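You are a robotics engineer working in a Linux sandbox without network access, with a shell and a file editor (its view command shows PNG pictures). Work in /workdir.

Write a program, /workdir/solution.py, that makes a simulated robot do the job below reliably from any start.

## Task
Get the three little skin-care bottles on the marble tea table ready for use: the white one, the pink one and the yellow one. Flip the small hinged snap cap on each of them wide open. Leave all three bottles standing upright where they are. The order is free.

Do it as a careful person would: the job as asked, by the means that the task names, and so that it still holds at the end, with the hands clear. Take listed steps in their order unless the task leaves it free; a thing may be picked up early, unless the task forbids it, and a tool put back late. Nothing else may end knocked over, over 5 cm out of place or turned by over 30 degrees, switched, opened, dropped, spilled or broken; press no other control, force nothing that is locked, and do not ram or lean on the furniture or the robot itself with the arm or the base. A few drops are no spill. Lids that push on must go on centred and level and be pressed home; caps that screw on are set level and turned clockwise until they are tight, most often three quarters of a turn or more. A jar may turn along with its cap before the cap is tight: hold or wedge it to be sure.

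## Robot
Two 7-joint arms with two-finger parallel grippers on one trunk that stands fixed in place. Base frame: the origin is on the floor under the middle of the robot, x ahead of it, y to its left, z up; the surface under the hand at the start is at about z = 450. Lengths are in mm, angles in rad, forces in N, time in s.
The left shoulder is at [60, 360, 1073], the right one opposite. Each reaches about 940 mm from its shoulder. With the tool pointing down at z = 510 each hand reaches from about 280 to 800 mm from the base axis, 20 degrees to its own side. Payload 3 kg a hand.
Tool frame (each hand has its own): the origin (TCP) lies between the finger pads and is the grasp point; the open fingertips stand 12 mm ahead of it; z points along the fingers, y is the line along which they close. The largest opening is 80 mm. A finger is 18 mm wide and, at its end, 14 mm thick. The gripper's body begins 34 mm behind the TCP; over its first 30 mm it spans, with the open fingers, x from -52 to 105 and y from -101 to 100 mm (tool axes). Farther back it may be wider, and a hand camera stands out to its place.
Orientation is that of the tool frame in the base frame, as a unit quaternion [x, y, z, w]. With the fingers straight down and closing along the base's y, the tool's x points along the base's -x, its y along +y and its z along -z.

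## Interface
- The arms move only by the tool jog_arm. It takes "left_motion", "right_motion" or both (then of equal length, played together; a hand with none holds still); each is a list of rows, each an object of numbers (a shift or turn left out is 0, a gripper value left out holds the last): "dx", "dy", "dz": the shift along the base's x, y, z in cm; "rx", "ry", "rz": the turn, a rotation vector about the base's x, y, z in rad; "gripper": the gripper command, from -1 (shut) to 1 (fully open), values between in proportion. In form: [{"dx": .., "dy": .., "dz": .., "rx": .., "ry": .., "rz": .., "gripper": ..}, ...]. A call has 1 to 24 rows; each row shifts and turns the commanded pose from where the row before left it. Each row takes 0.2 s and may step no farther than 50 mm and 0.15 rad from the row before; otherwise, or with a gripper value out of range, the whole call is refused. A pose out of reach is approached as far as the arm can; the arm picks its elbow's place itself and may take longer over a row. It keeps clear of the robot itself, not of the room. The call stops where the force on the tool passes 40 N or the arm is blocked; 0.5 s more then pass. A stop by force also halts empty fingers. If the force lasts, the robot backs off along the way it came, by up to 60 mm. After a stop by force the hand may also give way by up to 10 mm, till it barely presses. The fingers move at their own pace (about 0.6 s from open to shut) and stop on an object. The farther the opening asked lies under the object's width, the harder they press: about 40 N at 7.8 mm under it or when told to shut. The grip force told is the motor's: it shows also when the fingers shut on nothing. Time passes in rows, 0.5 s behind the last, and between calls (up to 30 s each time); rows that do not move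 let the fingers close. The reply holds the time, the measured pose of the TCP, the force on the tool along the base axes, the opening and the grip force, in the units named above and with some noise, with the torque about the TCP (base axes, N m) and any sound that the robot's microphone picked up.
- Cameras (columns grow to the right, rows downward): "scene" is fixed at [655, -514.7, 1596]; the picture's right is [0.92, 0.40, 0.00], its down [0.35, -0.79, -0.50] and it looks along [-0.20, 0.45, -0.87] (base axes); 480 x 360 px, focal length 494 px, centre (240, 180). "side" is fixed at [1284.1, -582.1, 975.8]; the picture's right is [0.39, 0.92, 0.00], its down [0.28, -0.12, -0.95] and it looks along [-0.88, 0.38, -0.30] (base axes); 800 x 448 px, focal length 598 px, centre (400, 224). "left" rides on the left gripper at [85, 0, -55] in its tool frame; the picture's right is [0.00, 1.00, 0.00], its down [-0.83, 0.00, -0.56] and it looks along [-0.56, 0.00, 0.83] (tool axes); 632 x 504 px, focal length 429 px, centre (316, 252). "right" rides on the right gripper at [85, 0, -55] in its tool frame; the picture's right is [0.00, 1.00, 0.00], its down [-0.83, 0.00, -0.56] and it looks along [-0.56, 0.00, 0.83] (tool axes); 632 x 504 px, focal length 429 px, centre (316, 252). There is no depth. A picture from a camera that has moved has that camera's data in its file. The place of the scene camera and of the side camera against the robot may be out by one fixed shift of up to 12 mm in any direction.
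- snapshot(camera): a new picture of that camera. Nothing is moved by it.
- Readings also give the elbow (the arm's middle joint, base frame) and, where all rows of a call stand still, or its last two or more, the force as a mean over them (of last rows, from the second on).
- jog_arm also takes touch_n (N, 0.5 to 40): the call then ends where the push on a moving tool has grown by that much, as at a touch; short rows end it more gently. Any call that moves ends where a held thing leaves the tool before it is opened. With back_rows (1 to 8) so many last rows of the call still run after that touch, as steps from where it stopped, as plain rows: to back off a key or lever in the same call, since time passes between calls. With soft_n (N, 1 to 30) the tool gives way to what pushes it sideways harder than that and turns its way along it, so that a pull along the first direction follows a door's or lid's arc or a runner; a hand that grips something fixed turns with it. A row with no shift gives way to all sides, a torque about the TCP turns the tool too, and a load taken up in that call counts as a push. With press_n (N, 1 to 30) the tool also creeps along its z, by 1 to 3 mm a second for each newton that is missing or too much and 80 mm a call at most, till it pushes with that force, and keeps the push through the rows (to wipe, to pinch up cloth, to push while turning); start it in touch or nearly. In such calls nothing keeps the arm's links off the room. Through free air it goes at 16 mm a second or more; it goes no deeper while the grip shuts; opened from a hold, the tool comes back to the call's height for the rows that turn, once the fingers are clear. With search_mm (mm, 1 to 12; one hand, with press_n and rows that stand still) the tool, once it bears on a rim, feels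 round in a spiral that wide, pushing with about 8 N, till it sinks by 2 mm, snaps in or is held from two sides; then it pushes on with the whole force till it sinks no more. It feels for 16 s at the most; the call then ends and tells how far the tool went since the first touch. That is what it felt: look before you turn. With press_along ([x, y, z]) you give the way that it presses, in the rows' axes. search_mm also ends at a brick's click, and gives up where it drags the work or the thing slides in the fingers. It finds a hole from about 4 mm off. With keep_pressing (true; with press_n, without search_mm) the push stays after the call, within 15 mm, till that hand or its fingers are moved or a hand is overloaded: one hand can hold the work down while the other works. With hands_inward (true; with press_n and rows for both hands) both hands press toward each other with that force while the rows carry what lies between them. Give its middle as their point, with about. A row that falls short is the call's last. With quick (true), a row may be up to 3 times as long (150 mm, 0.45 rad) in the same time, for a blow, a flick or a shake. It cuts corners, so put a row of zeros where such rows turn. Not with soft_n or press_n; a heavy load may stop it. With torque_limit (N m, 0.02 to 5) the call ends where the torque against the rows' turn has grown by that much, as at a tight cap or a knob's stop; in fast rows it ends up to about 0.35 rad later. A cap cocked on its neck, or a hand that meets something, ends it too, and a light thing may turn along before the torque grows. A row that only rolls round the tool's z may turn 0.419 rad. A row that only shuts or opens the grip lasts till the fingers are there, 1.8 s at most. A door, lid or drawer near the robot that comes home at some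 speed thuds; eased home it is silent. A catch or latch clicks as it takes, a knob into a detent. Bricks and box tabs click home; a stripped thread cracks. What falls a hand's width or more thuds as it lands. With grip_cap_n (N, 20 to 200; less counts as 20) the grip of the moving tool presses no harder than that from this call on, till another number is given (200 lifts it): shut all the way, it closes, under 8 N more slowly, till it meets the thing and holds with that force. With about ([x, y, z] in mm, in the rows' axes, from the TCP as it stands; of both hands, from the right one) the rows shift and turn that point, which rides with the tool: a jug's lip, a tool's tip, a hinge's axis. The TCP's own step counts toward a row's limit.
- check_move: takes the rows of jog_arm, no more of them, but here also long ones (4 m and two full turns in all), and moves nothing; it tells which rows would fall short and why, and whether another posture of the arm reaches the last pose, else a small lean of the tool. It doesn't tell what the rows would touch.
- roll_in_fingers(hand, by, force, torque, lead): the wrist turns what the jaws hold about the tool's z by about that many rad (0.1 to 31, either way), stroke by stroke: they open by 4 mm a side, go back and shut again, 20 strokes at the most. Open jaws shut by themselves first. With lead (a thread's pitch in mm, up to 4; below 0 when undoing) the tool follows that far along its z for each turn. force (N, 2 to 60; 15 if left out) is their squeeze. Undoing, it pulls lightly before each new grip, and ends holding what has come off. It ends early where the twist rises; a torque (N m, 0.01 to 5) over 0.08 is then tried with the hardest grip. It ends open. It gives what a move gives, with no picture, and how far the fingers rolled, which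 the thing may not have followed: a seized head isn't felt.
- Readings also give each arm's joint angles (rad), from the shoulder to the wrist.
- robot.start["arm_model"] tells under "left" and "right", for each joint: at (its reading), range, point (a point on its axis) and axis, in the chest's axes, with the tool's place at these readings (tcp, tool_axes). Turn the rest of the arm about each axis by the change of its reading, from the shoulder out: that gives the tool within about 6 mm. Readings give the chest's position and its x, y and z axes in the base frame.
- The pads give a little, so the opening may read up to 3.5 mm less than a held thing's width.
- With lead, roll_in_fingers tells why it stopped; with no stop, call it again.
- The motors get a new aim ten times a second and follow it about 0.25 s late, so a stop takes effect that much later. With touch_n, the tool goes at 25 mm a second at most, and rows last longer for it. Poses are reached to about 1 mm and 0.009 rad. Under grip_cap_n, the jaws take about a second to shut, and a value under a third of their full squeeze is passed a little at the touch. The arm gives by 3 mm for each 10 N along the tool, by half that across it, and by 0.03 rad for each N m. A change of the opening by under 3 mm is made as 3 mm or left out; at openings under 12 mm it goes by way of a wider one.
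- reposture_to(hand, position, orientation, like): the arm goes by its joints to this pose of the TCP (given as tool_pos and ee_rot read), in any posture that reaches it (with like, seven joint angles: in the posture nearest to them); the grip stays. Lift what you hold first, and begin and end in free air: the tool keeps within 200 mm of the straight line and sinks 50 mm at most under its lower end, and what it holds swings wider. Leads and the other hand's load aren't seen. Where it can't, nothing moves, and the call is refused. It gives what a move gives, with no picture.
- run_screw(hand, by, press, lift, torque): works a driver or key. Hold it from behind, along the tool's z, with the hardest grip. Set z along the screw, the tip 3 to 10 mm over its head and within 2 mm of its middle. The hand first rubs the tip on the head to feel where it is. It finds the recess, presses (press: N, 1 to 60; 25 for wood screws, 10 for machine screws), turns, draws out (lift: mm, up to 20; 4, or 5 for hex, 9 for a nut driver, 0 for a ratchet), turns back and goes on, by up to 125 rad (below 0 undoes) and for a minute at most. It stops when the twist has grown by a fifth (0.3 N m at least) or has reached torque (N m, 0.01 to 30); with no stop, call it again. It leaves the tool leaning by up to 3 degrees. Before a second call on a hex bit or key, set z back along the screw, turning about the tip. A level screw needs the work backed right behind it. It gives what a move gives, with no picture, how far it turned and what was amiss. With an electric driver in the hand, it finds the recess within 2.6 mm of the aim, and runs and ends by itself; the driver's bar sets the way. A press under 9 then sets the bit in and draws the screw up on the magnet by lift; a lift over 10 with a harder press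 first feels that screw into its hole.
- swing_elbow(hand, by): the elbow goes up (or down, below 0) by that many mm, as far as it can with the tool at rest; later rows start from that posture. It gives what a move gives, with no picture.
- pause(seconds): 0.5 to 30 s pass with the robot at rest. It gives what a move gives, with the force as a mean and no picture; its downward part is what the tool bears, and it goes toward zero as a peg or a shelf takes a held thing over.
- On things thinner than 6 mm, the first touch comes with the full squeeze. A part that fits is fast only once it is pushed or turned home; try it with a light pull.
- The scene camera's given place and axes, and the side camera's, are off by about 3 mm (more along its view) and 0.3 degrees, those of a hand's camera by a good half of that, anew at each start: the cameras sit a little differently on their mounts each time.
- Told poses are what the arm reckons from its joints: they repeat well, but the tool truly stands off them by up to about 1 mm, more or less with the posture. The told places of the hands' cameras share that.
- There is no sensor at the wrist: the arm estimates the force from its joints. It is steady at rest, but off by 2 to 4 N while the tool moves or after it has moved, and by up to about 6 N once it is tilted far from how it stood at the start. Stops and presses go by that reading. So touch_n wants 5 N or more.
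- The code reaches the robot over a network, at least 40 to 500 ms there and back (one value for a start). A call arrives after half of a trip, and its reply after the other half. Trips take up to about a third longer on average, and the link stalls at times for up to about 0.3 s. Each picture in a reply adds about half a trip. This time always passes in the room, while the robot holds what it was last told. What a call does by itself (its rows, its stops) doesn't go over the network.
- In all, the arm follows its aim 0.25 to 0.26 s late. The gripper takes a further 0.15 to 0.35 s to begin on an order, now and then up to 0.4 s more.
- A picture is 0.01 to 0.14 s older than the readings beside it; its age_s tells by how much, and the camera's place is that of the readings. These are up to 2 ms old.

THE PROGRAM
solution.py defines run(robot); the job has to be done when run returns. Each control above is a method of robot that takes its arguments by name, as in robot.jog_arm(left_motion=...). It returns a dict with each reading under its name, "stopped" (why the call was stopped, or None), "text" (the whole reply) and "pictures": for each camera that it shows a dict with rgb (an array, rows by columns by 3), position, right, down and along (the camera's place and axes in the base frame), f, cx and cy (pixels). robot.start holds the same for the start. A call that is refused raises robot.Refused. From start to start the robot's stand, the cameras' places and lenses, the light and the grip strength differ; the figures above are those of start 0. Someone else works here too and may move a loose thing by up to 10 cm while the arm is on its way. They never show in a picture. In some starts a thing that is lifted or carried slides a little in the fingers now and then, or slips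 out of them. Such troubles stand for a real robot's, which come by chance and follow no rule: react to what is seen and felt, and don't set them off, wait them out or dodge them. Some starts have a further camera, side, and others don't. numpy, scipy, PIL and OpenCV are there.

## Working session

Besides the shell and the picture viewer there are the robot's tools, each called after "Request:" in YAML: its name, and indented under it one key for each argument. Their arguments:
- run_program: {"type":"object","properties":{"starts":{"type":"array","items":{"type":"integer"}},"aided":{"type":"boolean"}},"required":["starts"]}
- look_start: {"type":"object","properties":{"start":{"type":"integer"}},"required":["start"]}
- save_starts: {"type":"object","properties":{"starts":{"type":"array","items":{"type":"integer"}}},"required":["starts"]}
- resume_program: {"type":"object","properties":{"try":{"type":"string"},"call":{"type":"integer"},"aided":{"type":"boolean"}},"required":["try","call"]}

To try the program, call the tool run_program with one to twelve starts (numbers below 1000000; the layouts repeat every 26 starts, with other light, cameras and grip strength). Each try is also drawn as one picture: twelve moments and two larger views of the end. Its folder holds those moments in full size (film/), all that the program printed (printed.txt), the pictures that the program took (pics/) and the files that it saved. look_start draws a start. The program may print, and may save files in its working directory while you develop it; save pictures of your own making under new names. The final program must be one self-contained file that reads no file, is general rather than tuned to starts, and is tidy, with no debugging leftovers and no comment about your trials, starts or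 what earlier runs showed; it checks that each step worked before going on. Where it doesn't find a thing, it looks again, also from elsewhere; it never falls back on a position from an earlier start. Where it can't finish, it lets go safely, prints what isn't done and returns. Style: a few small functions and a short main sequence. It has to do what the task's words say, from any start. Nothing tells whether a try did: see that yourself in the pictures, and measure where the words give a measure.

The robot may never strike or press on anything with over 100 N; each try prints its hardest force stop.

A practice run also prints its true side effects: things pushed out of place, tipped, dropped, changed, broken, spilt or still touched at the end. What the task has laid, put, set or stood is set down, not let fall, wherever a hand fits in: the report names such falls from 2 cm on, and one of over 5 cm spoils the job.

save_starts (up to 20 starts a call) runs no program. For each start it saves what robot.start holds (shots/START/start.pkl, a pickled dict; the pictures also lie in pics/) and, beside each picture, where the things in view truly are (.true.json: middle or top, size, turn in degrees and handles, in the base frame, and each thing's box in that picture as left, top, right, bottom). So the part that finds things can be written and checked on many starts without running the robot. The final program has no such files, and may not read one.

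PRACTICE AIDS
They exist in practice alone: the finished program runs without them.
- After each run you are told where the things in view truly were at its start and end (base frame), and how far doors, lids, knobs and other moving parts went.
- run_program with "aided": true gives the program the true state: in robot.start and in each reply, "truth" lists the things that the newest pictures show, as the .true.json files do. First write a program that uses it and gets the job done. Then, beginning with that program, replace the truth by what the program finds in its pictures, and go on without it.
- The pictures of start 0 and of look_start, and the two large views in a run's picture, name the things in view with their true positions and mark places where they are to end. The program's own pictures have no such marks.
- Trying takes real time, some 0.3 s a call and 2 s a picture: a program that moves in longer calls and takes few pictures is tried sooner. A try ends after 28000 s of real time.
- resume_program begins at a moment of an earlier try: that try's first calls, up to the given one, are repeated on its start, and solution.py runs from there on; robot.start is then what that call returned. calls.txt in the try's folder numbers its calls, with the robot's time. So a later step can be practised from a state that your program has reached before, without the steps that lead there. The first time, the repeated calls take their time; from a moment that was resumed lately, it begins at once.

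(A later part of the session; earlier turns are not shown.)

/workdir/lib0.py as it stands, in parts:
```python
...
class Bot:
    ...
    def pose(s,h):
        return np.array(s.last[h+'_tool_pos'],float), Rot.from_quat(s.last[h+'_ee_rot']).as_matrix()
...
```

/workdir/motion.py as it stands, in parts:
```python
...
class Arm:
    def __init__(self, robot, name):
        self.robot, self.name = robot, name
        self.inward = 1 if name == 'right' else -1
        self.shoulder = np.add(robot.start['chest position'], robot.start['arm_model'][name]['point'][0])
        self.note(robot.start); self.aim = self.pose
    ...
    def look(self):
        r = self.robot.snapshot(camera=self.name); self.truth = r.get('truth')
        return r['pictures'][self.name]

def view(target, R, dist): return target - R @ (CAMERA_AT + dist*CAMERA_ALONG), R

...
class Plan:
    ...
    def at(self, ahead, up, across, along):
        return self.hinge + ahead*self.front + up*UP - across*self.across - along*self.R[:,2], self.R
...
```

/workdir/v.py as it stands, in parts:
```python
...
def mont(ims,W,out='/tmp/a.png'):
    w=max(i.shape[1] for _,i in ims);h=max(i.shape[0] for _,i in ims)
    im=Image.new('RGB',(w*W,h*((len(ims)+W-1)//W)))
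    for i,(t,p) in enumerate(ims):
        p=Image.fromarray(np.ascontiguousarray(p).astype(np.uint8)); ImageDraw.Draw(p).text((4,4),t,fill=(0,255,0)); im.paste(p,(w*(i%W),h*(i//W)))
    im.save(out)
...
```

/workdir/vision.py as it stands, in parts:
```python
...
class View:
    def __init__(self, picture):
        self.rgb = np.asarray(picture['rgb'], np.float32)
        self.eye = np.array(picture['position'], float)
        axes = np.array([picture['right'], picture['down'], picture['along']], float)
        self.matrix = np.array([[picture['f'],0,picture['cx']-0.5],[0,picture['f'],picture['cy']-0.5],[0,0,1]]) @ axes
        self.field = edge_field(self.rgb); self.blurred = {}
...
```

```bash
cd /workdir && cat > solution.py <<'E'
"""Flip open the snap caps of the white, the pink and the yellow bottle.

The hand cameras find a cap by fitting a wire model of it to the edges in their pictures. One hand
then opens it in three strokes, with a look after each: it pinches the lid and pries it off its
catch while pressing the bottle onto the table, lifts the tab with a fingertip, and pushes the lid
over with shut fingers.

Units are mm, degrees and N. A pose is a place and a matrix of tool axes. A cap is an array of the
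middle of its collar's top (x, y, z), its tab's heading, its lid's angle and its bottle's tilt.
"""
import cv2
import numpy as np
from numpy.linalg import norm
from scipy.spatial.transform import Rotation

COLOURS = ('white', 'pink', 'yellow')
UP = np.array([0.0, 0.0, 1.0])
RANDOM = np.random.default_rng(0)

# The cap, in its own axes: x points to the tab.
HEADING, LID, TILT = 3, 4, 5
CAP_RADIUS, LID_HEIGHT, COLLAR_HEIGHT = 15.8, 10.0, 18.5
TAB_TIP, TAB_HALF_WIDTH, TAB_UNDERSIDE = 20.6, 6.4, 6.1
HINGE, HINGE_AXIS = np.array([-16.5, 0.0, 0.0]), np.array([0.0, -1.0, 0.0])
AJAR, UPRIGHT, WIDE_OPEN, END_STOP = 10, 55, 138, 150

# Heights: the table, about that of the lids on it, and one that clears all that stands there.
TABLE_Z = 450
LID_Z, TRAVEL_Z = TABLE_Z + 145, TABLE_Z + 430

# The hand camera in tool axes; places to look from, as bearing and distance from a shoulder.
CAMERA_AT, CAMERA_ALONG = np.array([85.0, 0.0, -55.0]), np.array([-0.56, 0.0, 0.83])
LOOKOUTS, PARKED = ((45, 400), (10, 540), (10, 400), (45, 560)), (-25, 420)
BEST_REACH, FULL_REACH = 600, 820

# Lean and roll of the hand in order of preference; force on the bottle in successive pries.
SLANTS = ((15, 0), (15, 8), (15, 16), (15, 24), (10, 24), (4, 28))
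PRY_FORCES = (16, 20, 13, 22)

# Paths of the working fingertip, ahead of the hinge and above it.
LIFT_PATH = ((46, 4), (33.5, 4), (30.5, 12), (25.5, 21), (18.5, 29), (9, 35))
PUSH_PATH = ((30, 17), (23, 17), (16, 24), (8, 29), (0, 30), (-7.8, 29), (-14.5, 25.1),
             (-19.8, 19.8), (-22.4, 16.9), (-24, 14.4))
LIFT_OPENING, FINGER_THICKNESS, FINGERTIP_AHEAD = 52, 14, 12


class Trouble(Exception):
    """A step did not work out."""


# ---------------------------------------------------------------- geometry

def turn(axis, degrees):
    return Rotation.from_rotvec(np.multiply.outer(degrees, axis), degrees=True).as_matrix()


def level(degrees):
    """The level unit vector with this heading."""
    return turn(UP, degrees)[..., 0]


def fingers_down(x_axis):
    return np.stack([x_axis, np.cross(x_axis, UP), -UP], 1)


def shifted(pose, by):
    return pose[0] + by, pose[1]


def between(a, b):
    """The shift and the rotation vector (rad) from one pose to another."""
    return b[0] - a[0], Rotation.from_matrix(b[1] @ a[1].T).as_rotvec()


# ---------------------------------------------------------------- seeing

def prism_edges(corners, low, high):
    """Short pieces of an upright prism's edges: both ends, and the normals of both faces."""
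    following = np.roll(corners, -1, 0)
    sides = np.cross(following - corners, UP) / norm(following - corners, axis=1)[:, None]
    low, high, edges = low * UP, high * UP, []
    for a, b, side, before in zip(corners, following, sides, np.roll(sides, 1, 0)):
        for start, end, other in ((a + high, b + high, UP), (a + low, b + low, -UP),
                                  (a + low, a + high, before)):
            points = np.linspace(start, end, int(norm(end - start) / 4) + 2)
            edges += [(p, q, side, other) for p, q in zip(points, points[1:])]
    return np.array(edges)


def cap_model():
    """The edges of the lid with its tab, less those where the two join, and of the collar."""
    ring = CAP_RADIUS * level(np.arange(28) * 360 / 28)
    root, half = np.sqrt(CAP_RADIUS ** 2 - TAB_HALF_WIDTH ** 2), TAB_HALF_WIDTH
    tab = np.array([[root, -half, 0], [TAB_TIP, -half, 0], [TAB_TIP, half, 0], [root, half, 0]])
    lid = np.r_[prism_edges(ring, 0, LID_HEIGHT), prism_edges(tab, TAB_UNDERSIDE, LID_HEIGHT)]
    x, y, z = lid[:, :2].mean(1).T
    joint = (abs(x - CAP_RADIUS) < 2) & (abs(y) < half - 0.5) & (z > TAB_UNDERSIDE - 1)
    return lid[~joint], prism_edges(ring, -COLLAR_HEIGHT, 0)


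CAP_MODEL = cap_model()


def behind_lid(points, eye):
    """Which of these points the lid hides from the eye; all in the lid's own axes."""
    hidden = False
    for z in (0.5, LID_HEIGHT / 2, LID_HEIGHT):
        share = (z - points[..., 2:]) / (eye[..., 2:] - points[..., 2:] + 1e-9)
        crossing = (points + share * (eye - points))[..., :2]
        hidden = hidden | (share[..., 0] > 1e-3) & (norm(crossing, axis=-1) < CAP_RADIUS - 0.4)
    return hidden


def placed_edges(caps, eye):
    """For each of these caps: both ends of all its edges, and whether the eye sees them."""
    heading = turn(UP, caps[:, HEADING])
    hinge = (caps[:, :3] + heading @ HINGE)[:, None]
    collar_axes = heading @ turn(HINGE_AXIS, caps[:, TILT])
    lid_axes = collar_axes @ turn(HINGE_AXIS, caps[:, LID])
    parts = []
    for edges, axes in zip(CAP_MODEL, (lid_axes, collar_axes)):
        start, end, *normals = edges.swapaxes(0, 1)
        own_eye = ((eye - hinge) @ axes)[:, 0] + HINGE
        one, other = (own_eye @ normal.T > (start * normal).sum(1) for normal in normals)
        sharp = (normals[0] * normals[1]).sum(1) < 0.5
        a, b = ((point - HINGE) @ axes.swapaxes(1, 2) + hinge for point in (start, end))
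        hidden = behind_lid(*((point - hinge) @ lid_axes + HINGE for point in ((a + b) / 2, eye)))
        parts.append((a, b, np.where(sharp, one | other, one != other) & ~hidden))
    return [np.concatenate(part, 1) for part in zip(*parts)]


def edge_field(rgb):
    """Edge strength against the local contrast, as a vector at twice the gradient's angle."""
    shade = cv2.GaussianBlur(np.log(rgb + 20), (0, 0), 1)
    slope = cv2.Sobel(shade, -1, 1, 0) + 1j * cv2.Sobel(shade, -1, 0, 1)
    energy = (abs(slope) ** 2).sum(2)
    contrast = np.sqrt(energy * cv2.GaussianBlur(energy, (0, 0), 3))
    field = (slope ** 2).sum(2) / (contrast + 4 * np.median(energy[energy > 0]))
    return np.dstack([field.real, field.imag]).astype(np.float32)


def sample(image, pixels):
    return cv2.remap(image, np.float32(pixels.real), np.float32(pixels.imag), cv2.INTER_LINEAR)


class View:
    """A picture with its camera. Pixels are complex numbers: column + 1j * row."""

    def __init__(self, picture):
        self.rgb = np.asarray(picture['rgb'], np.float32)
        self.eye = np.array(picture['position'], float)
        f, cx, cy = picture['f'], picture['cx'] - 0.5, picture['cy'] - 0.5
        axes = np.array([picture['right'], picture['down'], picture['along']], float)
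        self.projection = np.array([[f, 0, cx], [0, f, cy], [0, 0, 1]]) @ axes
        self.edges = edge_field(self.rgb)

    def pixels(self, points):
        p = (points - self.eye) @ self.projection.T
        return (p[..., 0] + 1j * p[..., 1]) / np.maximum(p[..., 2], 1)

    def match(self, caps, blur):
        """How well the picture shows the edges of each of these caps; about 1 for a clear one."""
        starts, ends, seen = placed_edges(caps, self.eye)
        a, b = self.pixels(starts), self.pixels(ends)
        field = cv2.GaussianBlur(self.edges, (0, 0), blur) * np.hypot(1, blur / 1.5)
        shown = sample(field, (a + b) / 2) @ [1, -1j]
        support = -(shown * np.exp(2j * np.angle(b - a))).real
        return np.average(support, axis=1, weights=seen * abs(b - a) + 1e-9)


def fit(views, caps, spread, blurs):
    """Breed the best of these guesses from coarse to fine; gives the best match and its cap."""
    for step, blur in enumerate(blurs):
        caps[:, LID] = caps[:, LID].clip(0, END_STOP)
        matches = np.mean([view.match(caps, blur) for view in views], 0)
        best = caps[np.argsort(-matches)[:20]]
        broods = best + RANDOM.normal(size=(18, *best.shape)) * spread * 0.7 ** step
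        broods[:4] = best
        broods[1:3, :, HEADING] = RANDOM.uniform(0, 360, (2, len(best)))
        broods[3, :, LID] = RANDOM.uniform(0, END_STOP, len(best))
        caps = np.concatenate(broods)
    return matches.max(), best[0]


def refit(view, cap, tilt_spread=0):
    """The cap as a close view shows it, near where it last was."""
    guesses = cap + RANDOM.normal(size=(2000, 6)) * [2.5, 2.5, 3, 4, 0, 2.5 * tilt_spread]
    guesses[:, LID] = RANDOM.uniform(-15, END_STOP + 5, len(guesses))
    match, cap = fit([view], guesses, [1.5, 1.5, 1.5, 4, 5, tilt_spread], (6, 5, 4, 3, 2, 1.5, 1, 1))
    if match < 0.62:
        raise Trouble('the cap is not where it was')
    return cap


def pale_discs(view):
    """Middles of the clearest cap-sized pale discs, taken to be at the height of the lids."""
    x, y = np.meshgrid(*(view.eye[:2, None] + np.arange(-560, 560, 0.8)))
    plane = np.dstack([x, y, np.full_like(x, LID_Z)])
    top = sample(view.rgb / np.median(view.rgb, (0, 1)) * 128, view.pixels(plane)).astype(np.float32)
    offsets = 0.8 * (np.arange(-24, 25) + 1j * np.arange(-24, 25)[:, None])
    ring = np.exp(-(abs(offsets) - CAP_RADIUS) ** 2 / 1.5)
    ring = ring / ring.sum() * np.exp(2j * np.angle(offsets))
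    field = edge_field(top)
    score = cv2.filter2D(field[..., 0], -1, ring.real) + cv2.filter2D(field[..., 1], -1, ring.imag)
    pale = (top.min(2) > 0.76 * top.max(2)) & (top.max(2) > 75)
    score *= cv2.blur(np.float32(pale), (21, 21)) > 0.9
    peaks = (score > 0.35) & (score == cv2.dilate(score, np.ones((25, 25))))
    return plane[peaks][np.argsort(-score[peaks])[:6]]


def bottle_colour(view, cap):
    """The colour of the bottle under this cap, judged against the white of the cap."""
    ring = level(np.arange(0, 360, 15))
    top = cap[:3] + 9 * ring[None] + UP * LID_HEIGHT * (cap[LID] < UPRIGHT)
    body = cap[:3] + 17 * ring - np.multiply.outer([[40], [55], [70], [85]], UP)
    top, body = (np.log(sample(view.rgb, view.pixels(points)) + 5) for points in (top, body))
    red, green, blue = (body - np.median(top, (0, 1))).T
    if np.mean((green - blue > 0.35) & (abs(red - green - 0.15) < 0.2)) > 0.2:
        return 'yellow'
    if np.mean((abs(green - blue) < 0.15) & (abs(red - green - 0.38) < 0.2)) > 0.2:
        return 'pink'
    if np.mean((abs(green - blue) < 0.15) & (abs(red - green) < 0.15)) > 0.8:
        return 'white'
    return None


def spot_caps(views, colour, least_match):
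    """The caps on bottles of this colour anywhere in these views, the clearest first."""
    found, count = [], 1500
    for middle in pale_discs(views[0]):
        ray = (middle - views[0].eye) / (middle - views[0].eye)[2]
        face = RANDOM.choice([LID_HEIGHT, 0, -COLLAR_HEIGHT], (count, 1), p=[0.5, 0.3, 0.2])
        places = RANDOM.normal(middle, 0.7, (count, 3)) + ray * RANDOM.uniform(-25, 25, (count, 1))
        angles = RANDOM.uniform([0, -END_STOP, 0], [360, END_STOP, 0], (count, 3))
        guesses = np.c_[places - face * UP, angles]
        match, cap = fit(views, guesses, [1.2, 1.2, 1.2, 20, 6, 0], (2, 1.5, 1.5, 1, 1, 1))
        if match > least_match and bottle_colour(views[0], cap) == colour:
            found.append((match, cap))
    return [cap for _, cap in sorted(found, key=lambda pair: -pair[0])]


# ---------------------------------------------------------------- moving

def row(shift=(0, 0, 0), rotation=(0, 0, 0), opening=None):
    values = map(float, [*np.divide(shift, 10), *rotation])
    grip = {} if opening is None else {'gripper': opening / 40 - 1}
    return dict(zip(('dx', 'dy', 'dz', 'rx', 'ry', 'rz'), values), **grip)


class Arm:
    """One arm, with its measured pose and the pose that it was last aimed at."""

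    def __init__(self, robot, name):
        self.robot, self.name = robot, name
        self.inward = 1 if name == 'right' else -1
        start = robot.start
        self.shoulder = np.add(start['chest position'], start['arm_model'][name]['point'][0])
        self.parked = False
        self.note(start)

    def note(self, reply, aim=None):
        """Take in a reply. Without an aim, or after a stop, later moves go on from the reading."""
        axes = Rotation.from_quat(reply[f'{self.name}_ee_rot']).as_matrix()
        self.pose = np.array(reply[f'{self.name}_tool_pos'], float), axes
        self.width = float(reply[f'{self.name}_grip_width'])
        self.aim = self.pose if aim is None or reply.get('stopped') else aim
        if reply.get('stopped'):
            raise Trouble(reply['stopped'])

    def jog(self, rows, aim=None, **options):
        for i in range(0, len(rows), 24):
            self.note(self.robot.jog_arm(**{f'{self.name}_motion': rows[i:i + 24]}, **options), aim)

    def follow(self, poses, step=45, opening=None, **options):
        rows = []
        for a, b in zip([self.aim, *poses], poses):
            shift, rotation = between(a, b)
            count = int(max(norm(shift) / step, norm(rotation) / 0.14)) + 1
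            rows += [row(shift / count, rotation / count, opening)] * count
        self.jog(rows, poses[-1], **options)

    def move(self, pose, **options):
        """Go to a pose in free air, making up for any miss."""
        for allowed in (1.8, 1.8, 4):
            self.follow([pose], **options)
            shift, rotation = between(self.pose, pose)
            if norm(shift) < allowed and norm(rotation) < allowed / 90:
                return
            self.aim = self.pose
        raise Trouble('the arm fell short')

    def press(self, force, rows, **options):
        self.jog(rows, press_n=force, press_along=[0, 0, -1], **options)

    def grip(self, opening):
        self.jog([row(opening=opening), row()], self.aim)

    def look(self):
        return View(self.robot.snapshot(camera=self.name)['pictures'][self.name])

    def outward(self, place):
        return (place[:3] - self.shoulder) * [1, 1, 0]

    def reaches(self, poses):
        """Whether the arm gets to these poses with some reach to spare."""
        outward = self.outward(poses[0][0])
        poses = [shifted(pose, 8 * outward / norm(outward)) for pose in poses]
        rows = [row(*between(a, b)) for a, b in zip([self.aim, *poses], poses)]
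        return 'short' not in self.robot.check_move(**{f'{self.name}_motion': rows})['text']

    def travel(self, place):
        """Rise clear of the table, then go over a place with the camera on the shoulder's side."""
        self.parked = False
        self.follow([shifted(self.aim, UP * max(TRAVEL_Z - 50 - self.aim[0][2], 0))])
        x, y, _ = self.outward(place)
        bearing = np.arctan2(y, x)
        axes = fingers_down(-level(np.degrees(bearing)))
        self.note(self.robot.reposture_to(
            hand=self.name, position=[float(place[0]), float(place[1]), TRAVEL_Z],
            orientation=Rotation.from_matrix(axes).as_quat().tolist(),
            like=[float(self.inward * bearing), 0.4, 0, 2.1, 0, 0.6, 0]))
        if self.width < 75:
            self.grip(80)

    def stand_at(self, bearing, distance):
        self.travel(self.shoulder + distance * level(self.inward * bearing))

    def park(self):
        if not self.parked:
            self.stand_at(*PARKED)
            self.parked = True


# ---------------------------------------------------------------- opening a cap

class Plan:
    """Hand poses at a cap. The fingers close from tab to hinge, and the hand leans over the tab."""

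    def __init__(self, arm, cap, lean, roll):
        self.cap, self.front = cap, level(cap[HEADING])
        self.hinge = cap[:3] + HINGE[0] * self.front
        self.axis = np.cross(self.front, UP)
        side = np.sign(self.axis @ arm.outward(cap))
        slant = turn(self.axis, -lean) @ turn(self.front, -side * roll)
        self.axes = slant @ fingers_down(-side * self.axis)
        self.across = slant @ self.front
        self.pinch = self.fingertip(19.5, 8, 0, 2.5)
        self.hover = shifted(self.pinch, 55 * UP)
        self.lift = [self.fingertip(*point, LIFT_OPENING / 2) for point in LIFT_PATH]
        self.push = [self.fingertip(*point, -FINGER_THICKNESS) for point in PUSH_PATH]

    def fingertip(self, ahead, up, across, along=FINGERTIP_AHEAD):
        """The pose that brings a point, across and along from the TCP, to a place by the hinge."""
        place = self.hinge + ahead * self.front + up * UP
        return place - across * self.across - along * self.axes[:, 2], self.axes

    def pried(self, degrees):
        swing = turn(self.axis, degrees)
        return self.hinge + swing @ (self.pinch[0] - self.hinge), swing @ self.axes


def plan_within_reach(arm, cap, needed_poses):
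    for slant in SLANTS:
        plan = Plan(arm, cap, *slant)
        if arm.reaches(needed_poses(plan)):
            return plan
    raise Trouble('the cap is out of reach')


def pry_plan(arm, cap):
    return plan_within_reach(arm, cap, lambda plan: [plan.hover, plan.pinch, plan.pried(27)])


def look_closely(arm, cap):
    hover = pry_plan(arm, cap).hover
    if arm.pose[0][2] > hover[0][2] + 60:
        arm.move(shifted(hover, 60 * UP))
    arm.move(hover, opening=80)
    return refit(arm.look(), cap)


def turn_lid(arm, plan, force):
    """Turn the pinched lid about its hinge. If the bottle tilts along, stand it back up."""
    lever = plan.axes.T @ (plan.hinge - plan.pinch[0])
    arm.press(force, [row()] * 8, keep_pressing=True)
    start = arm.pose[0] + arm.pose[1] @ lever
    for turned in (9, 18, 27):
        arm.press(force, [row(rotation=np.radians(plan.axis))] * 9, keep_pressing=True,
                  about=(arm.pose[1] @ lever).tolist())
        tilt = refit(arm.look(), plan.cap, tilt_spread=3.5)[TILT]
        slid = start[2] - (arm.pose[0] + arm.pose[1] @ lever)[2]
        if tilt > 6 or slid > 8:
            break
    arm.press(3, [row()] * 6)
    if tilt > 6:
        arm.follow([plan.pried(turned), plan.pried(turned - tilt)], step=3)


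def pry(arm, cap, force):
    """Pinch the lid between tab and hinge and lever it off its catch."""
    plan = pry_plan(arm, cap)
    arm.move(plan.hover, opening=60)
    arm.move(plan.pinch, step=12, touch_n=12)
    try:
        arm.grip(0)
        if abs(arm.width - CAP_RADIUS - TAB_TIP) > 4:
            raise Trouble('the fingers missed the lid')
        turn_lid(arm, plan, force)
    finally:
        arm.grip(60)
    arm.move(shifted(arm.aim, 40 * UP))


def stroke(arm, cap, path_of, opening):
    """Come down before the lid, run a fingertip along a path, and leave forward and upward."""
    plan = plan_within_reach(arm, cap, lambda plan: [shifted(path_of(plan)[0], 50 * UP), *path_of(plan)])
    first, *path = path_of(plan)
    arm.move(shifted(first, 50 * UP), opening=opening)
    arm.move(first, step=12, touch_n=12)
    arm.follow(path, step=4)
    arm.follow([shifted(path[-1], 7 * plan.front + up * UP) for up in (10, 45)], step=10)


def open_cap(arm, cap, forces):
    """Look, and make the stroke that the lid's angle calls for, till the lid is wide open."""
    for _ in range(8):
        cap = look_closely(arm, cap)
        print(f'  the lid stands at {cap[LID]:.0f} degrees')
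        if cap[LID] >= WIDE_OPEN:
            return True
        if cap[LID] >= UPRIGHT:
            stroke(arm, cap, lambda plan: plan.push, 0)
        elif cap[LID] >= AJAR:
            stroke(arm, cap, lambda plan: plan.lift, LIFT_OPENING)
        elif forces:
            pry(arm, cap, forces.pop(0))
        else:
            break
    return False


# ---------------------------------------------------------------- the job

def make_room(arms, working):
    for arm in arms:
        if arm is not working:
            arm.park()


def sightings(arms, colour):
    """Look from one place after another; gives likely caps, each with an arm to go there."""
    for lookout in LOOKOUTS:
        for scout in arms:
            make_room(arms, scout)
            scout.stand_at(*lookout)
            for cap in spot_caps([scout.look()], colour, 0.42)[:2]:
                for arm in sorted(arms, key=lambda arm: abs(norm(arm.outward(cap)) - BEST_REACH)):
                    if norm(arm.outward(cap)) < FULL_REACH:
                        yield arm, cap


def inspect(arm, cap, colour):
    """Look at a likely cap from two sides, to be sure of it and of its place."""
    arm.travel(cap[:3])
    views, straight = [], arm.aim[1]
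    for angle in (35, -35):
        axes = turn(UP, angle) @ straight
        arm.move((np.r_[cap[:2], LID_Z] - axes @ (CAMERA_AT + 270 * CAMERA_ALONG), axes))
        views.append(arm.look())
    for cap in spot_caps(views, colour, 0.52):
        return cap
    raise Trouble('no such bottle stands here')


def open_bottle(robot, arms, colour):
    forces = list(PRY_FORCES)
    for arm, cap in sightings(arms, colour):
        print(f'{colour} bottle: {arm.name} hand to {cap[:2].round()}')
        try:
            make_room(arms, arm)
            return open_cap(arm, inspect(arm, cap, colour), forces)
        except (Trouble, robot.Refused) as trouble:
            print(f'  {trouble}')
    return False


def run(robot):
    arms = [Arm(robot, 'right'), Arm(robot, 'left')]
    not_done = list(COLOURS)
    try:
        for colour in COLOURS:
            if open_bottle(robot, arms, colour):
                not_done.remove(colour)
        make_room(arms, None)
    except (Trouble, robot.Refused) as trouble:
        print(f'Stopped: {trouble}')
    print(f'Not done: the cap of each of {not_done}' if not_done else 'All three caps are wide open.')
E
cat > d2.py <<'E'
import pickle,glob,numpy as np,cv2
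from solution import *
import solution as S
KEYS = {'yellow':'baby oil','pink':'face lotion','white':'hand gel'}
def truecap(T,col):
    t = T[KEYS[col]+' bottle lid']; f = -np.cross(np.array(t['axis'],float), UP); h=np.degrees(np.arctan2(f[1],f[0]))
    return np.r_[np.array(t['pivot'])+16.5*level(h), h, t['now'], T.get(KEYS[col]+' bottle',{}).get('tilt',0)]
def draw(view,cap,half=110,zoom=2,col=(0,255,0)):
    A,B,seen=placed_edges(cap[None],view.eye); a,b=view.pixels(A)[0],view.pixels(B)[0]; c=view.pixels(cap[:3])
    M=np.array([[zoom,0,(half-c.real)*zoom],[0,zoom,(half-c.imag)*zoom]]); im=cv2.warpAffine(view.rgb,M,(2*half*zoom,)*2).astype(np.uint8)
    P=lambda z:(int(round((z.real-c.real+half)*zoom)),int(round((z.imag-c.imag+half)*zoom)))
    for p,q,s in zip(a,b,seen[0]):
        if s: cv2.line(im,P(p),P(p+(q-p)*0.5),col,1)
    return im
def err(cap,t):
    d=cap-t; f=level(t[3]); return np.r_[d[:3]@f,d[:3]@np.cross(UP,f),d[2],(d[3]+180)%360-180,d[4],d[5]]
np.set_printoptions(precision=1,suppress=True,linewidth=150); cv2.setNumThreads(1)
E
cat > t6.py <<'E'
from d2 import *; from v import mont; import time,sys
from multiprocessing import Pool
def one(f):
    rng=np.random.default_rng(1); R=[]; last={}
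    for tag,arm,pic,T,*_ in pickle.load(open(f,'rb')):
        col=tag.split()[0]
        if 'hover' in tag: last[col]=truecap(T,col)
        if sys.argv[2] not in tag: continue
        t=truecap(T,col); v=View(pic); prior=last[col].copy(); t0=time.time()
        if 'held' in tag: prior[:3]+=rng.normal(size=3)*1.3
        else: prior[:4]+=rng.normal(size=4)*[3,3,3,4]; prior[3]+=(rng.random()<.3)*rng.uniform(0,360)
        try: c=refit(v,prior,3.5*('held' in tag))
        except Trouble: print('lost',f,tag,err(prior,t)); continue
        R.append((f.split('/')[1],tag,t[4:],c[4:],err(c,t),v.match(c[None],1)[0],draw(v,c,zoom=1,half=130),err(prior,t),time.time()-t0))
    return R
R=sum(Pool(2).map(one,sorted(glob.glob('runs/%s/log.pkl'%sys.argv[1]))),[])
E=np.array([r[4] for r in R]); print(len(R),np.mean([r[8] for r in R])); print(np.percentile(E,[0,5,50,95,100],axis=0)); print(np.percentile([r[5] for r in R],[0,5,50]).round(2).tolist())
bad=lambda r:max(abs(r[4])/[4,4,5,6,5,5])
for r in R:
    if r[2][1]>4.5 or bad(r)>1: print(*r[:5],round(r[5],2),r[7])
R.sort(key=lambda r:-bad(r)); mont([(r[0][4:]+' '+r[1]+str(r[2])+str(r[3]),r[6]) for r in R[:12]],6)
E
export OMP_NUM_THREADS=1 OPENBLAS_NUM_THREADS=1; time python t6.py '01[236]_*' hover;  time python t6.py '01[36]_*' held
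```

```text
164 0.597412051224127
[[  -4.3   -2.8   -3.6 -100.4 -150.     0. ]
 [  -2.9   -1.6   -2.    -2.4   -2.5    0. ]
 [  -0.2    0.4    0.3   -0.4    0.     0. ]
 [   2.3    2.2    2.5    1.4    1.4    0. ]
 [   3.3    3.     7.3  101.5   10.2    0. ]]
[0.64, 0.79, 1.06]
012_start1 yellow hover up [67.5  0. ] [27.9  0. ] [  -0.7   -2.    -1.3 -100.4  -39.6    0. ] 0.85 [  2.2   0.5  -1.4 147.5   0.    0. ]
012_start1 white hover open [150.   0.] [0. 0.] [   1.3   -1.4    0.9  -91.  -150.     0. ] 0.79 [ -0.2   1.6   2.3 167.    0.    0. ]
016_start11 white hover ajar [33.9  0. ] [25.6  0. ] [  2.2   2.5   4.  -31.3  -8.3   0. ] 0.64 [  0.6   2.3   2.7 -69.9   0.    0. ]
016_start12 pink hover ajar [23.3  0. ] [10.3  0. ] [  1.8  -2.8   7.3  27.4 -13.    0. ] 0.71 [ -1.4  -2.6   0.8 151.2   0.    0. ]
016_start13 white hover ajar [23.8  0. ] [18.8  0. ] [ -3.4   0.1   0.3 -53.2  -5.    0. ] 0.8 [  0.6   2.3   2.7 -69.9   0.    0. ]
016_start13 white hover ajar [25.9  0. ] [25.9  0. ] [-4.1  0.2 -1.3 -0.3  0.   0. ] 1.06 [-0.4  0.9  0.8 -3.9  0.   0. ]
016_start13 white hover shut [-0.  0.] [0.6 0. ] [-4.3  0.6 -0.5  0.9  0.6  0. ] 0.92 [ -0.2   1.6   2.3 167.    0.    0. ]
016_start13 pink hover ajar [25.3  0. ] [18.9  0. ] [-2.8 -0.7  3.1 53.8 -6.4  0. ] 0.75 [ -1.4  -2.6   0.8 151.2   0.    0. ]
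016_start15 white hover ajar [30.1  0. ] [22.9  0. ] [  3.3   3.    5.4 -38.4  -7.2   0. ] 0.7 [  0.6   2.3   2.7 -69.9   0.    0. ]
016_start16 pink hover ajar [23.9  0. ] [34.1  0. ] [ -1.4   0.2   1.8 101.5  10.2   0. ] 0.8 [ -1.4  -2.6   0.8 151.2   0.    0. ]
016_start9 pink hover ajar [24.8  0. ] [16.9  0. ] [-0.1 -1.5  4.4 44.4 -7.9  0. ] 0.79 [  1.4  -0.7   2.3 167.    0.    0. ]
87 0.6031219657810255
[[ -3.8  -3.9  -5.5 -68.2  -2.3  -4.9]
 [ -2.7  -2.5  -4.6  -3.2  -1.3  -3.7]
 [ -0.2  -0.   -1.3  -0.3   0.9  -1. ]
 [  1.6   2.4   0.8   2.5   2.6   1.7]
 [  3.1   3.7   1.2   2.9   3.2   3.2]]
[0.75, 0.82, 1.02]
013_start6 yellow held2 [5.5 2. ] [ 8.3 -1.1] [-2.2 -3.2 -5.5  0.3  2.8 -3.1] 0.99 [ 3.5  3.1 -0.6  0.6 -5.5 -2. ]
013_start7 white held3 [0.3 0. ] [ 1.4 -2.4] [  0.1  -0.4  -2.  -61.3   1.1  -2.4] 0.95 [-0.8  1.6 -0.4  0.5 -0.3  0. ]
013_start7 white held3 [1.2 0. ] [ 0.  -0.4] [ -0.2   0.5  -1.9 -68.2  -1.2  -0.4] 0.96 [-0.6  0.7 -0.5  0.8 -1.2  0. ]
013_start8 white held2 [0. 1.] [ 0.  -3.1] [-3.2 -0.2  0.8 -9.1  0.  -4.1] 0.83 [-3.4  3.6 -0.4  0.8 -0.  -1. ]
016_start11 yellow held8 [0.1 5. ] [1.9 2.8] [-0.2  1.  -0.9 -2.7  1.8 -2.2] 1.07 [ 0.6  0.9  0.4  0.  -0.1 -5. ]
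016_start11 yellow held12 [0.1 9. ] [3.  5.7] [ 0.4 -0.5 -1.4 -1.   2.9 -3.3] 1.09 [ 3.7  0.8  1.6  0.  -0.1 -9. ]
016_start11 yellow heldback [-0.  7.] [0.9 6. ] [ 0.1  0.5 -1.1 -0.3  0.9 -1. ] 1.09 [-2.3  0.2  0.5  0.   0.  -7. ]
016_start11 yellow held12 [0.1 7. ] [0.1 6.5] [ 0.6  1.8 -0.4 -2.7  0.  -0.5] 1.09 [ 3.6  2.2  0.7  0.6 -0.1 -7. ]
016_start11 yellow held16 [ 0.1 11. ] [ 0.6 10. ] [ 0.2  1.1 -0.6 -0.3  0.5 -1. ] 1.08 [  5.    2.2   0.4   0.   -0.1 -11. ]
016_start11 yellow heldback [-0.  7.] [0.  6.5] [ 0.1  2.4  0.   0.1  0.  -0.5] 1.03 [-3.8  2.9 -0.4  0.   0.  -7. ]
real	1m1.257s
user	1m39.931s
sys	0m3.983s

real	0m29.327s
user	0m53.307s
sys	0m2.249s
```

```bash
cd /workdir && python - <<'E'
s=open('solution.py').read()
s=s.replace("""    guesses = cap + RANDOM.normal(size=(2000, 6)) * [2.5, 2.5, 3, 4, 0, 2.5 * tilt_spread]
    guesses[:, LID] = RANDOM.uniform(-15, END_STOP + 5, len(guesses))
""","""    guesses = cap + RANDOM.normal(size=(4000, 6)) * [2.5, 2.5, 3, 4, 0, 2.5 * tilt_spread]
    guesses[:, LID] = RANDOM.uniform(-15, END_STOP + 5, 4000)
    guesses[::2, HEADING] = RANDOM.uniform(0, 360, 2000)
""")
open('solution.py','w').write(s)
E
cat > t7.py <<'E'
from d2 import *; from v import mont; import time,sys
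from multiprocessing import Pool
def spot_all(views):
    out=[]; of,ob=S.fit,S.bottle_colour
    def f(*a):
        m,c=of(*a); out.append((m,ob(views[0],c),c)); return m,c
    S.fit=f; S.spot_caps(views,'x',9); S.fit=of
    return sorted(out,key=lambda x:-x[0])
def one(f):
    run=f.split('/')[1]; L=pickle.load(open(f,'rb')); R=[]; TT={}
    for e in L[::-1]: TT.update(e[3])
    for k,(tag,arm,pic,T,*_) in enumerate(L):
        if tag=='survey': vs=[View(pic)]; kind='survey'
        elif 'inspect0' in tag: vs=[View(pic),View(L[k+1][2])]; kind='inspect'
        else: continue
        v=vs[0]; truth={c:truecap({**TT,**T},c) for c in KEYS if KEYS[c]+' bottle lid' in TT}; hit=set()
        for s,colour,c in spot_all(vs):
            who=[k for k,t in truth.items() if abs(v.pixels(t[:3])-v.pixels(c[:3]))<12]; who=who[0] if who else None
            if who in hit and who: continue
            hit.add(who); R.append((run,kind if kind=='survey' or who in (None,tag.split()[0]) else 'other',who,colour,s,None,err(c,truth[who]) if who else c,draw(v,c,half=50,zoom=2)))
        for c,t in truth.items():
            px=v.pixels(t[:3]+10*UP)
            if c not in hit and 15<px.real<617 and 15<px.imag<490 and not (px.imag>365 and abs(px.real-316)>145): print('missed',run,arm,tag,k,c,np.round(px),round(t[4],1))
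    return R
if __name__=='__main__':
  R=sum(Pool(2).map(one,sorted(glob.glob('runs/%s/log.pkl'%sys.argv[1]))),[])
  q=lambda a:np.percentile(a,[0,5,50,95,100]).round(2).tolist()
  for kind in ('survey','inspect'):
    for who in list(KEYS)+[None]:
      r=[x for x in R if x[2]==who and x[1]==kind and (who or x[3])]
      if not r: continue
      print(kind,who,len(r),'wrong colour',sum(x[3]!=who for x in r),'fit',q([x[4] for x in r]),'' if who else [round(max([x[4] for x in r if x[3]==c]+[0]),2) for c in KEYS])
      if who: print('   err',[q([x[6][i] for x in r])[::2] for i in range(5)])
  bad=sorted([x for x in R if x[2] is None and x[3]],key=lambda x:-x[4])[:16]; weak=sorted([x for x in R if x[2] and x[1]!='other'],key=lambda x:x[4]-(x[2]!=x[3])-(abs(x[6][3])>20))[:16]
  mont([('%s %s %s %.2f'%(x[0][9:],x[1],x[3],x[4]),x[7]) for x in bad+weak],8)
E
export OMP_NUM_THREADS=1 OPENBLAS_NUM_THREADS=1; time python t6.py '01[236]_*' hover; time python t7.py '01[36]_*'
```

```text
165 0.8747958443381569
[[ -4.2  -2.4  -4.4 -54.2  -7.9   0. ]
 [ -3.   -1.7  -2.2  -1.8  -0.2   0. ]
 [ -0.3   0.5   0.2  -0.2   0.    0. ]
 [  2.4   2.4   2.2   1.1   0.9   0. ]
 [  3.1   2.8   3.7  47.5   2.    0. ]]
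[0.74, 0.89, 1.07]
016_start13 white hover ajar [25.9  0. ] [26.3  0. ] [-4.1  0.2 -1.6  0.6  0.4  0. ] 1.06 [-0.4  0.9  0.8 -3.9  0.   0. ]
016_start13 white hover shut [-0.  0.] [0.9 0. ] [-4.2  1.1 -0.   1.   0.9  0. ] 0.91 [ -0.2   1.6   2.3 167.    0.    0. ]
016_start16 yellow hover ajar [23.5  0. ] [16.1  0. ] [ -0.9   2.7   3.2 -54.2  -7.4   0. ] 1.0 [ 1.6 -1.7  1.1  1.2  0.   0. ]
016_start16 pink hover ajar [23.9  0. ] [16.  0.] [-0.9 -1.5  3.7 47.5 -7.9  0. ] 0.89 [ -1.4  -2.6   0.8 151.2   0.    0. ]
missed 016_start12 left survey 29 white (431+405j) 23.7
survey yellow 20 wrong colour 0 fit [0.72, 0.74, 0.8, 0.88, 0.89] 
   err [[-2.14, 1.67, 8.34], [-1.26, 2.51, 7.74], [-3.16, 4.25, 26.41], [-45.66, -1.21, 2.49], [-20.77, 0.33, 1.76]]
survey pink 21 wrong colour 0 fit [0.65, 0.71, 0.82, 0.84, 0.85] 
   err [[-17.18, -0.71, 4.94], [-2.78, 1.76, 14.65], [-23.38, 2.22, 13.47], [-134.83, -0.63, 143.02], [0.0, 0.8, 64.16]]
survey white 37 wrong colour 0 fit [0.36, 0.46, 0.56, 0.71, 0.82] 
   err [[-18.73, -1.75, 23.28], [-41.75, 3.01, 20.69], [-26.83, 7.15, 24.47], [-97.34, -0.82, 127.0], [0.0, 0.22, 148.77]]
survey None 68 wrong colour 68 fit [0.23, 0.31, 0.51, 0.68, 0.71] [0, np.float64(0.7), np.float64(0.71)]
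inspect yellow 12 wrong colour 0 fit [0.66, 0.7, 0.9, 1.0, 1.01] 
   err [[-1.92, -0.3, 1.65], [-0.81, 0.47, 2.62], [-3.37, -0.81, 1.61], [-2.03, -1.08, 2.29], [0.0, 0.0, 4.1]]
inspect pink 8 wrong colour 0 fit [0.72, 0.72, 0.9, 0.95, 0.95] 
   err [[-2.98, -1.12, 0.65], [-0.71, 0.34, 1.92], [-0.11, 2.06, 4.24], [-1.96, -1.53, 0.38], [0.0, 0.21, 0.88]]
inspect white 12 wrong colour 0 fit [0.59, 0.6, 0.7, 0.82, 0.82] 
   err [[-2.38, -0.17, 1.95], [-3.99, -0.47, 0.71], [-4.09, -0.41, 2.63], [-52.87, -0.63, 1.35], [0.0, 0.0, 8.52]]
inspect None 151 wrong colour 151 fit [0.06, 0.11, 0.24, 0.52, 0.57] [np.float64(0.57), np.float64(0.39), np.float64(0.57)]
real	1m26.160s
user	2m17.250s
sys	0m10.526s

real	2m31.989s
user	4m32.675s
sys	0m21.782s
```

View /tmp/a.png

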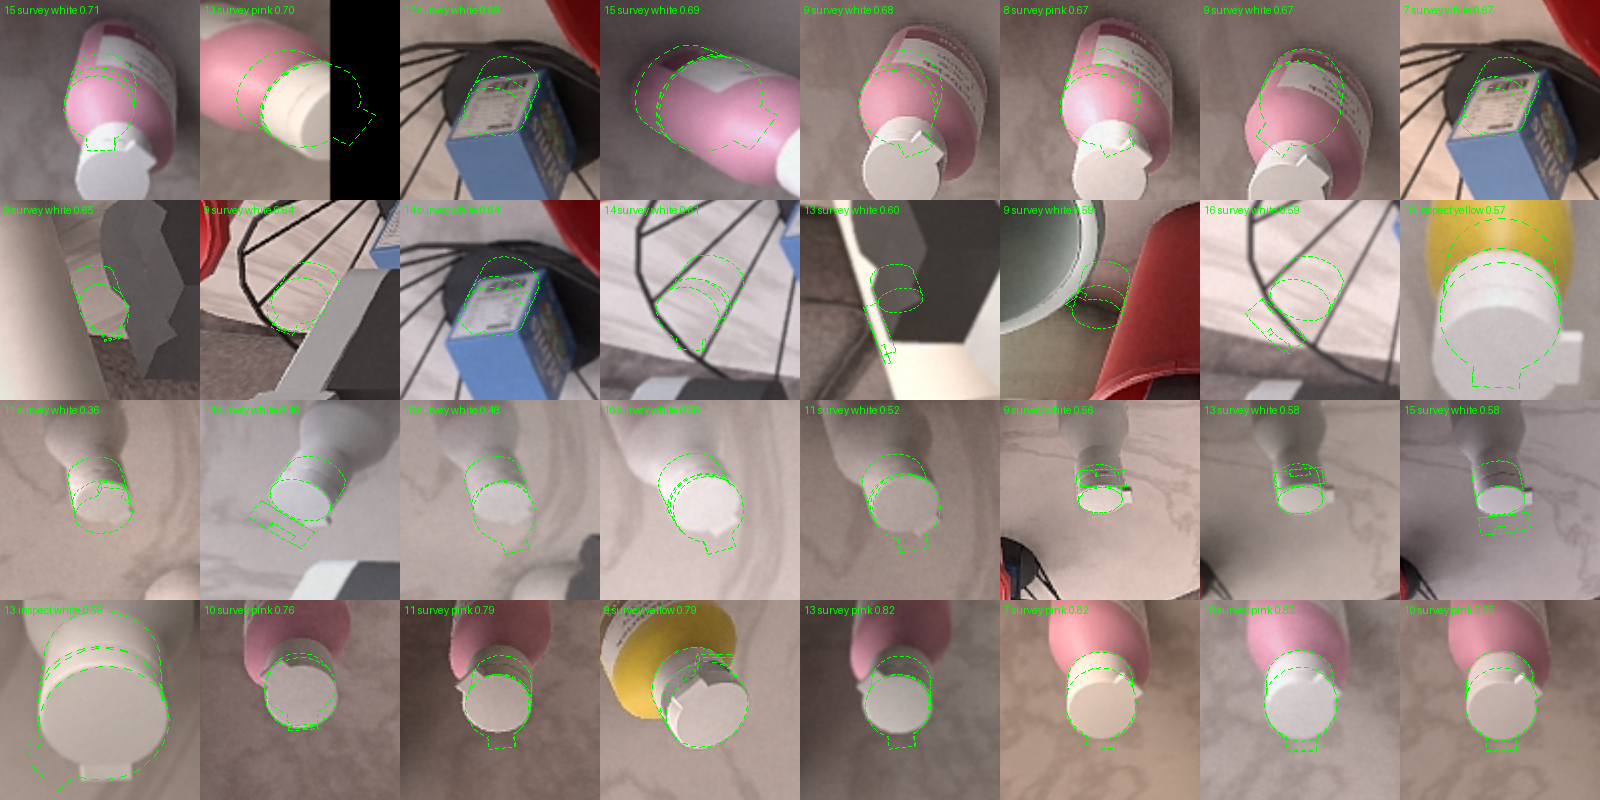

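```bash
cd /workdir && python - <<'E'
s=open('solution.py').read()
a=s.index("def fit(views"); b=s.index("def pale_discs")
s=s[:a]+'''def fit(views, caps, spread, blurs):
    """Breed the best guesses, and the best of each heading, from coarse to fine.

    Gives the best match and its cap.
    """
    for step, blur in enumerate(blurs):
        caps[:, LID] = caps[:, LID].clip(0, END_STOP)
        matches = np.mean([view.match(caps, blur) for view in views], 0)
        caps = caps[np.argsort(-matches)]
        _, champions = np.unique(caps[:, HEADING] % 360 // 30, return_index=True)
        parents = np.r_[caps[:10], caps[champions]]
        broods = parents + RANDOM.normal(size=(18, *parents.shape)) * spread * 0.8 ** step
        broods[:3] = parents
        broods[1, :, HEADING] = RANDOM.uniform(0, 360, len(parents))
        broods[2, :, LID] = RANDOM.uniform(0, END_STOP, len(parents))
        caps = np.concatenate(broods)
    return matches.max(), caps[0]


def refit(view, cap, tilt_spread=0):
    """The cap as a close view shows it, near where it last was."""
    guesses = cap + RANDOM.normal(size=(3000, 6)) * [2.5, 2.5, 3, 4, 0, 2.5 * tilt_spread]
    guesses[:, LID] = RANDOM.uniform(-15, END_STOP + 5, 3000)
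    guesses[::3, HEADING] = RANDOM.uniform(0, 360, 1000)
    spread = [1.3, 1.3, 1.3, 6, 5, tilt_spread]
    match, cap = fit([view], guesses, spread, (5, 4, 3, 2, 2, 1.5, 1.5, 1, 1, 1, 1, 1))
    if match < 0.62:
        raise Trouble('the cap is not where it was')
    return cap


'''+s[b:]
s=s.replace("[1.2, 1.2, 1.2, 20, 6, 0], (2, 1.5, 1.5, 1, 1, 1))","[1.2, 1.2, 1.2, 12, 6, 0], (2, 1.5, 1.5, 1, 1, 1, 1, 1))")
open('solution.py','w').write(s)
E
cat > t8.py <<'E'
from t7 import *
def feats(v,cap):
    ring = level(np.arange(0, 360, 15))
    top = cap[:3] + 9 * ring[None] + UP * LID_HEIGHT * (cap[LID] < UPRIGHT)
    body = cap[:3] + 17 * ring - np.multiply.outer([[40], [55], [70], [85]], UP)
    top, body = (np.log(sample(v.rgb, v.pixels(points)) + 5) for points in (top, body))
    w=np.median(top,(0,1)); m=np.log(np.median(v.rgb,(0,1))+5); d=w-m; b=(body-w).reshape(-1,3)
    return np.r_[d[0]-d[1],d[1]-d[2],d[1],top[...,1].std(),np.percentile(b[:,1],[15,50,85])]
def one(f):
    run=f.split('/')[1]; L=pickle.load(open(f,'rb')); R=[]; TT={}
    for e in L[::-1]: TT.update(e[3])
    for k,(tag,arm,pic,T,*_) in enumerate(L):
        if tag=='survey': vs=[View(pic)]; kind='survey'
        elif 'inspect0' in tag: vs=[View(pic),View(L[k+1][2])]; kind='inspect'
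        else: continue
        v=vs[0]; truth={c:truecap({**TT,**T},c) for c in KEYS if KEYS[c]+' bottle lid' in TT}
        for s,colour,c in spot_all(vs):
            who=[k for k,t in truth.items() if abs(v.pixels(t[:3])-v.pixels(c[:3]))<12]; who=who[0] if who else None
            R.append(dict(run=run,k=k,tag=tag,kind=kind,who=who,colour=colour,s=s,cap=c,err=err(c,truth[who]) if who else None,feats=feats(v,c),im=draw(v,c,half=50,zoom=2)))
    return R
R=sum(Pool(2).map(one,sorted(glob.glob('runs/%s/log.pkl'%sys.argv[1]))),[])
pickle.dump(R,open('/tmp/R.pkl','wb'))
E
export OMP_NUM_THREADS=1 OPENBLAS_NUM_THREADS=1; time python t6.py '01[236]_*' hover; time python t8.py '01[36]_*'
```

```text
165 0.9234657778884425
[[  -4.4   -3.    -4.2 -101.6  -37.4    0. ]
 [  -2.9   -1.7   -1.9   -1.7   -0.2    0. ]
 [  -0.2    0.4    0.2   -0.3    0.     0. ]
 [   2.3    2.4    1.9    1.1    1.1    0. ]
 [   3.1    2.8    3.1    2.3    2.     0. ]]
[0.75, 0.9, 1.07]
012_start1 yellow hover up [67.5  0. ] [30.1  0. ] [  -0.8   -1.5   -0.2 -101.6  -37.4    0. ] 0.88 [  2.2   0.5  -1.4 147.5   0.    0. ]
016_start13 white hover shut [-0.  0.] [0.3 0. ] [-4.4  0.6 -0.5  0.9  0.3  0. ] 0.92 [ -0.2   1.6   2.3 167.    0.    0. ]
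real	1m32.479s
user	2m30.602s
sys	0m5.611s

real	3m38.847s
user	6m37.542s
sys	0m26.573s
```

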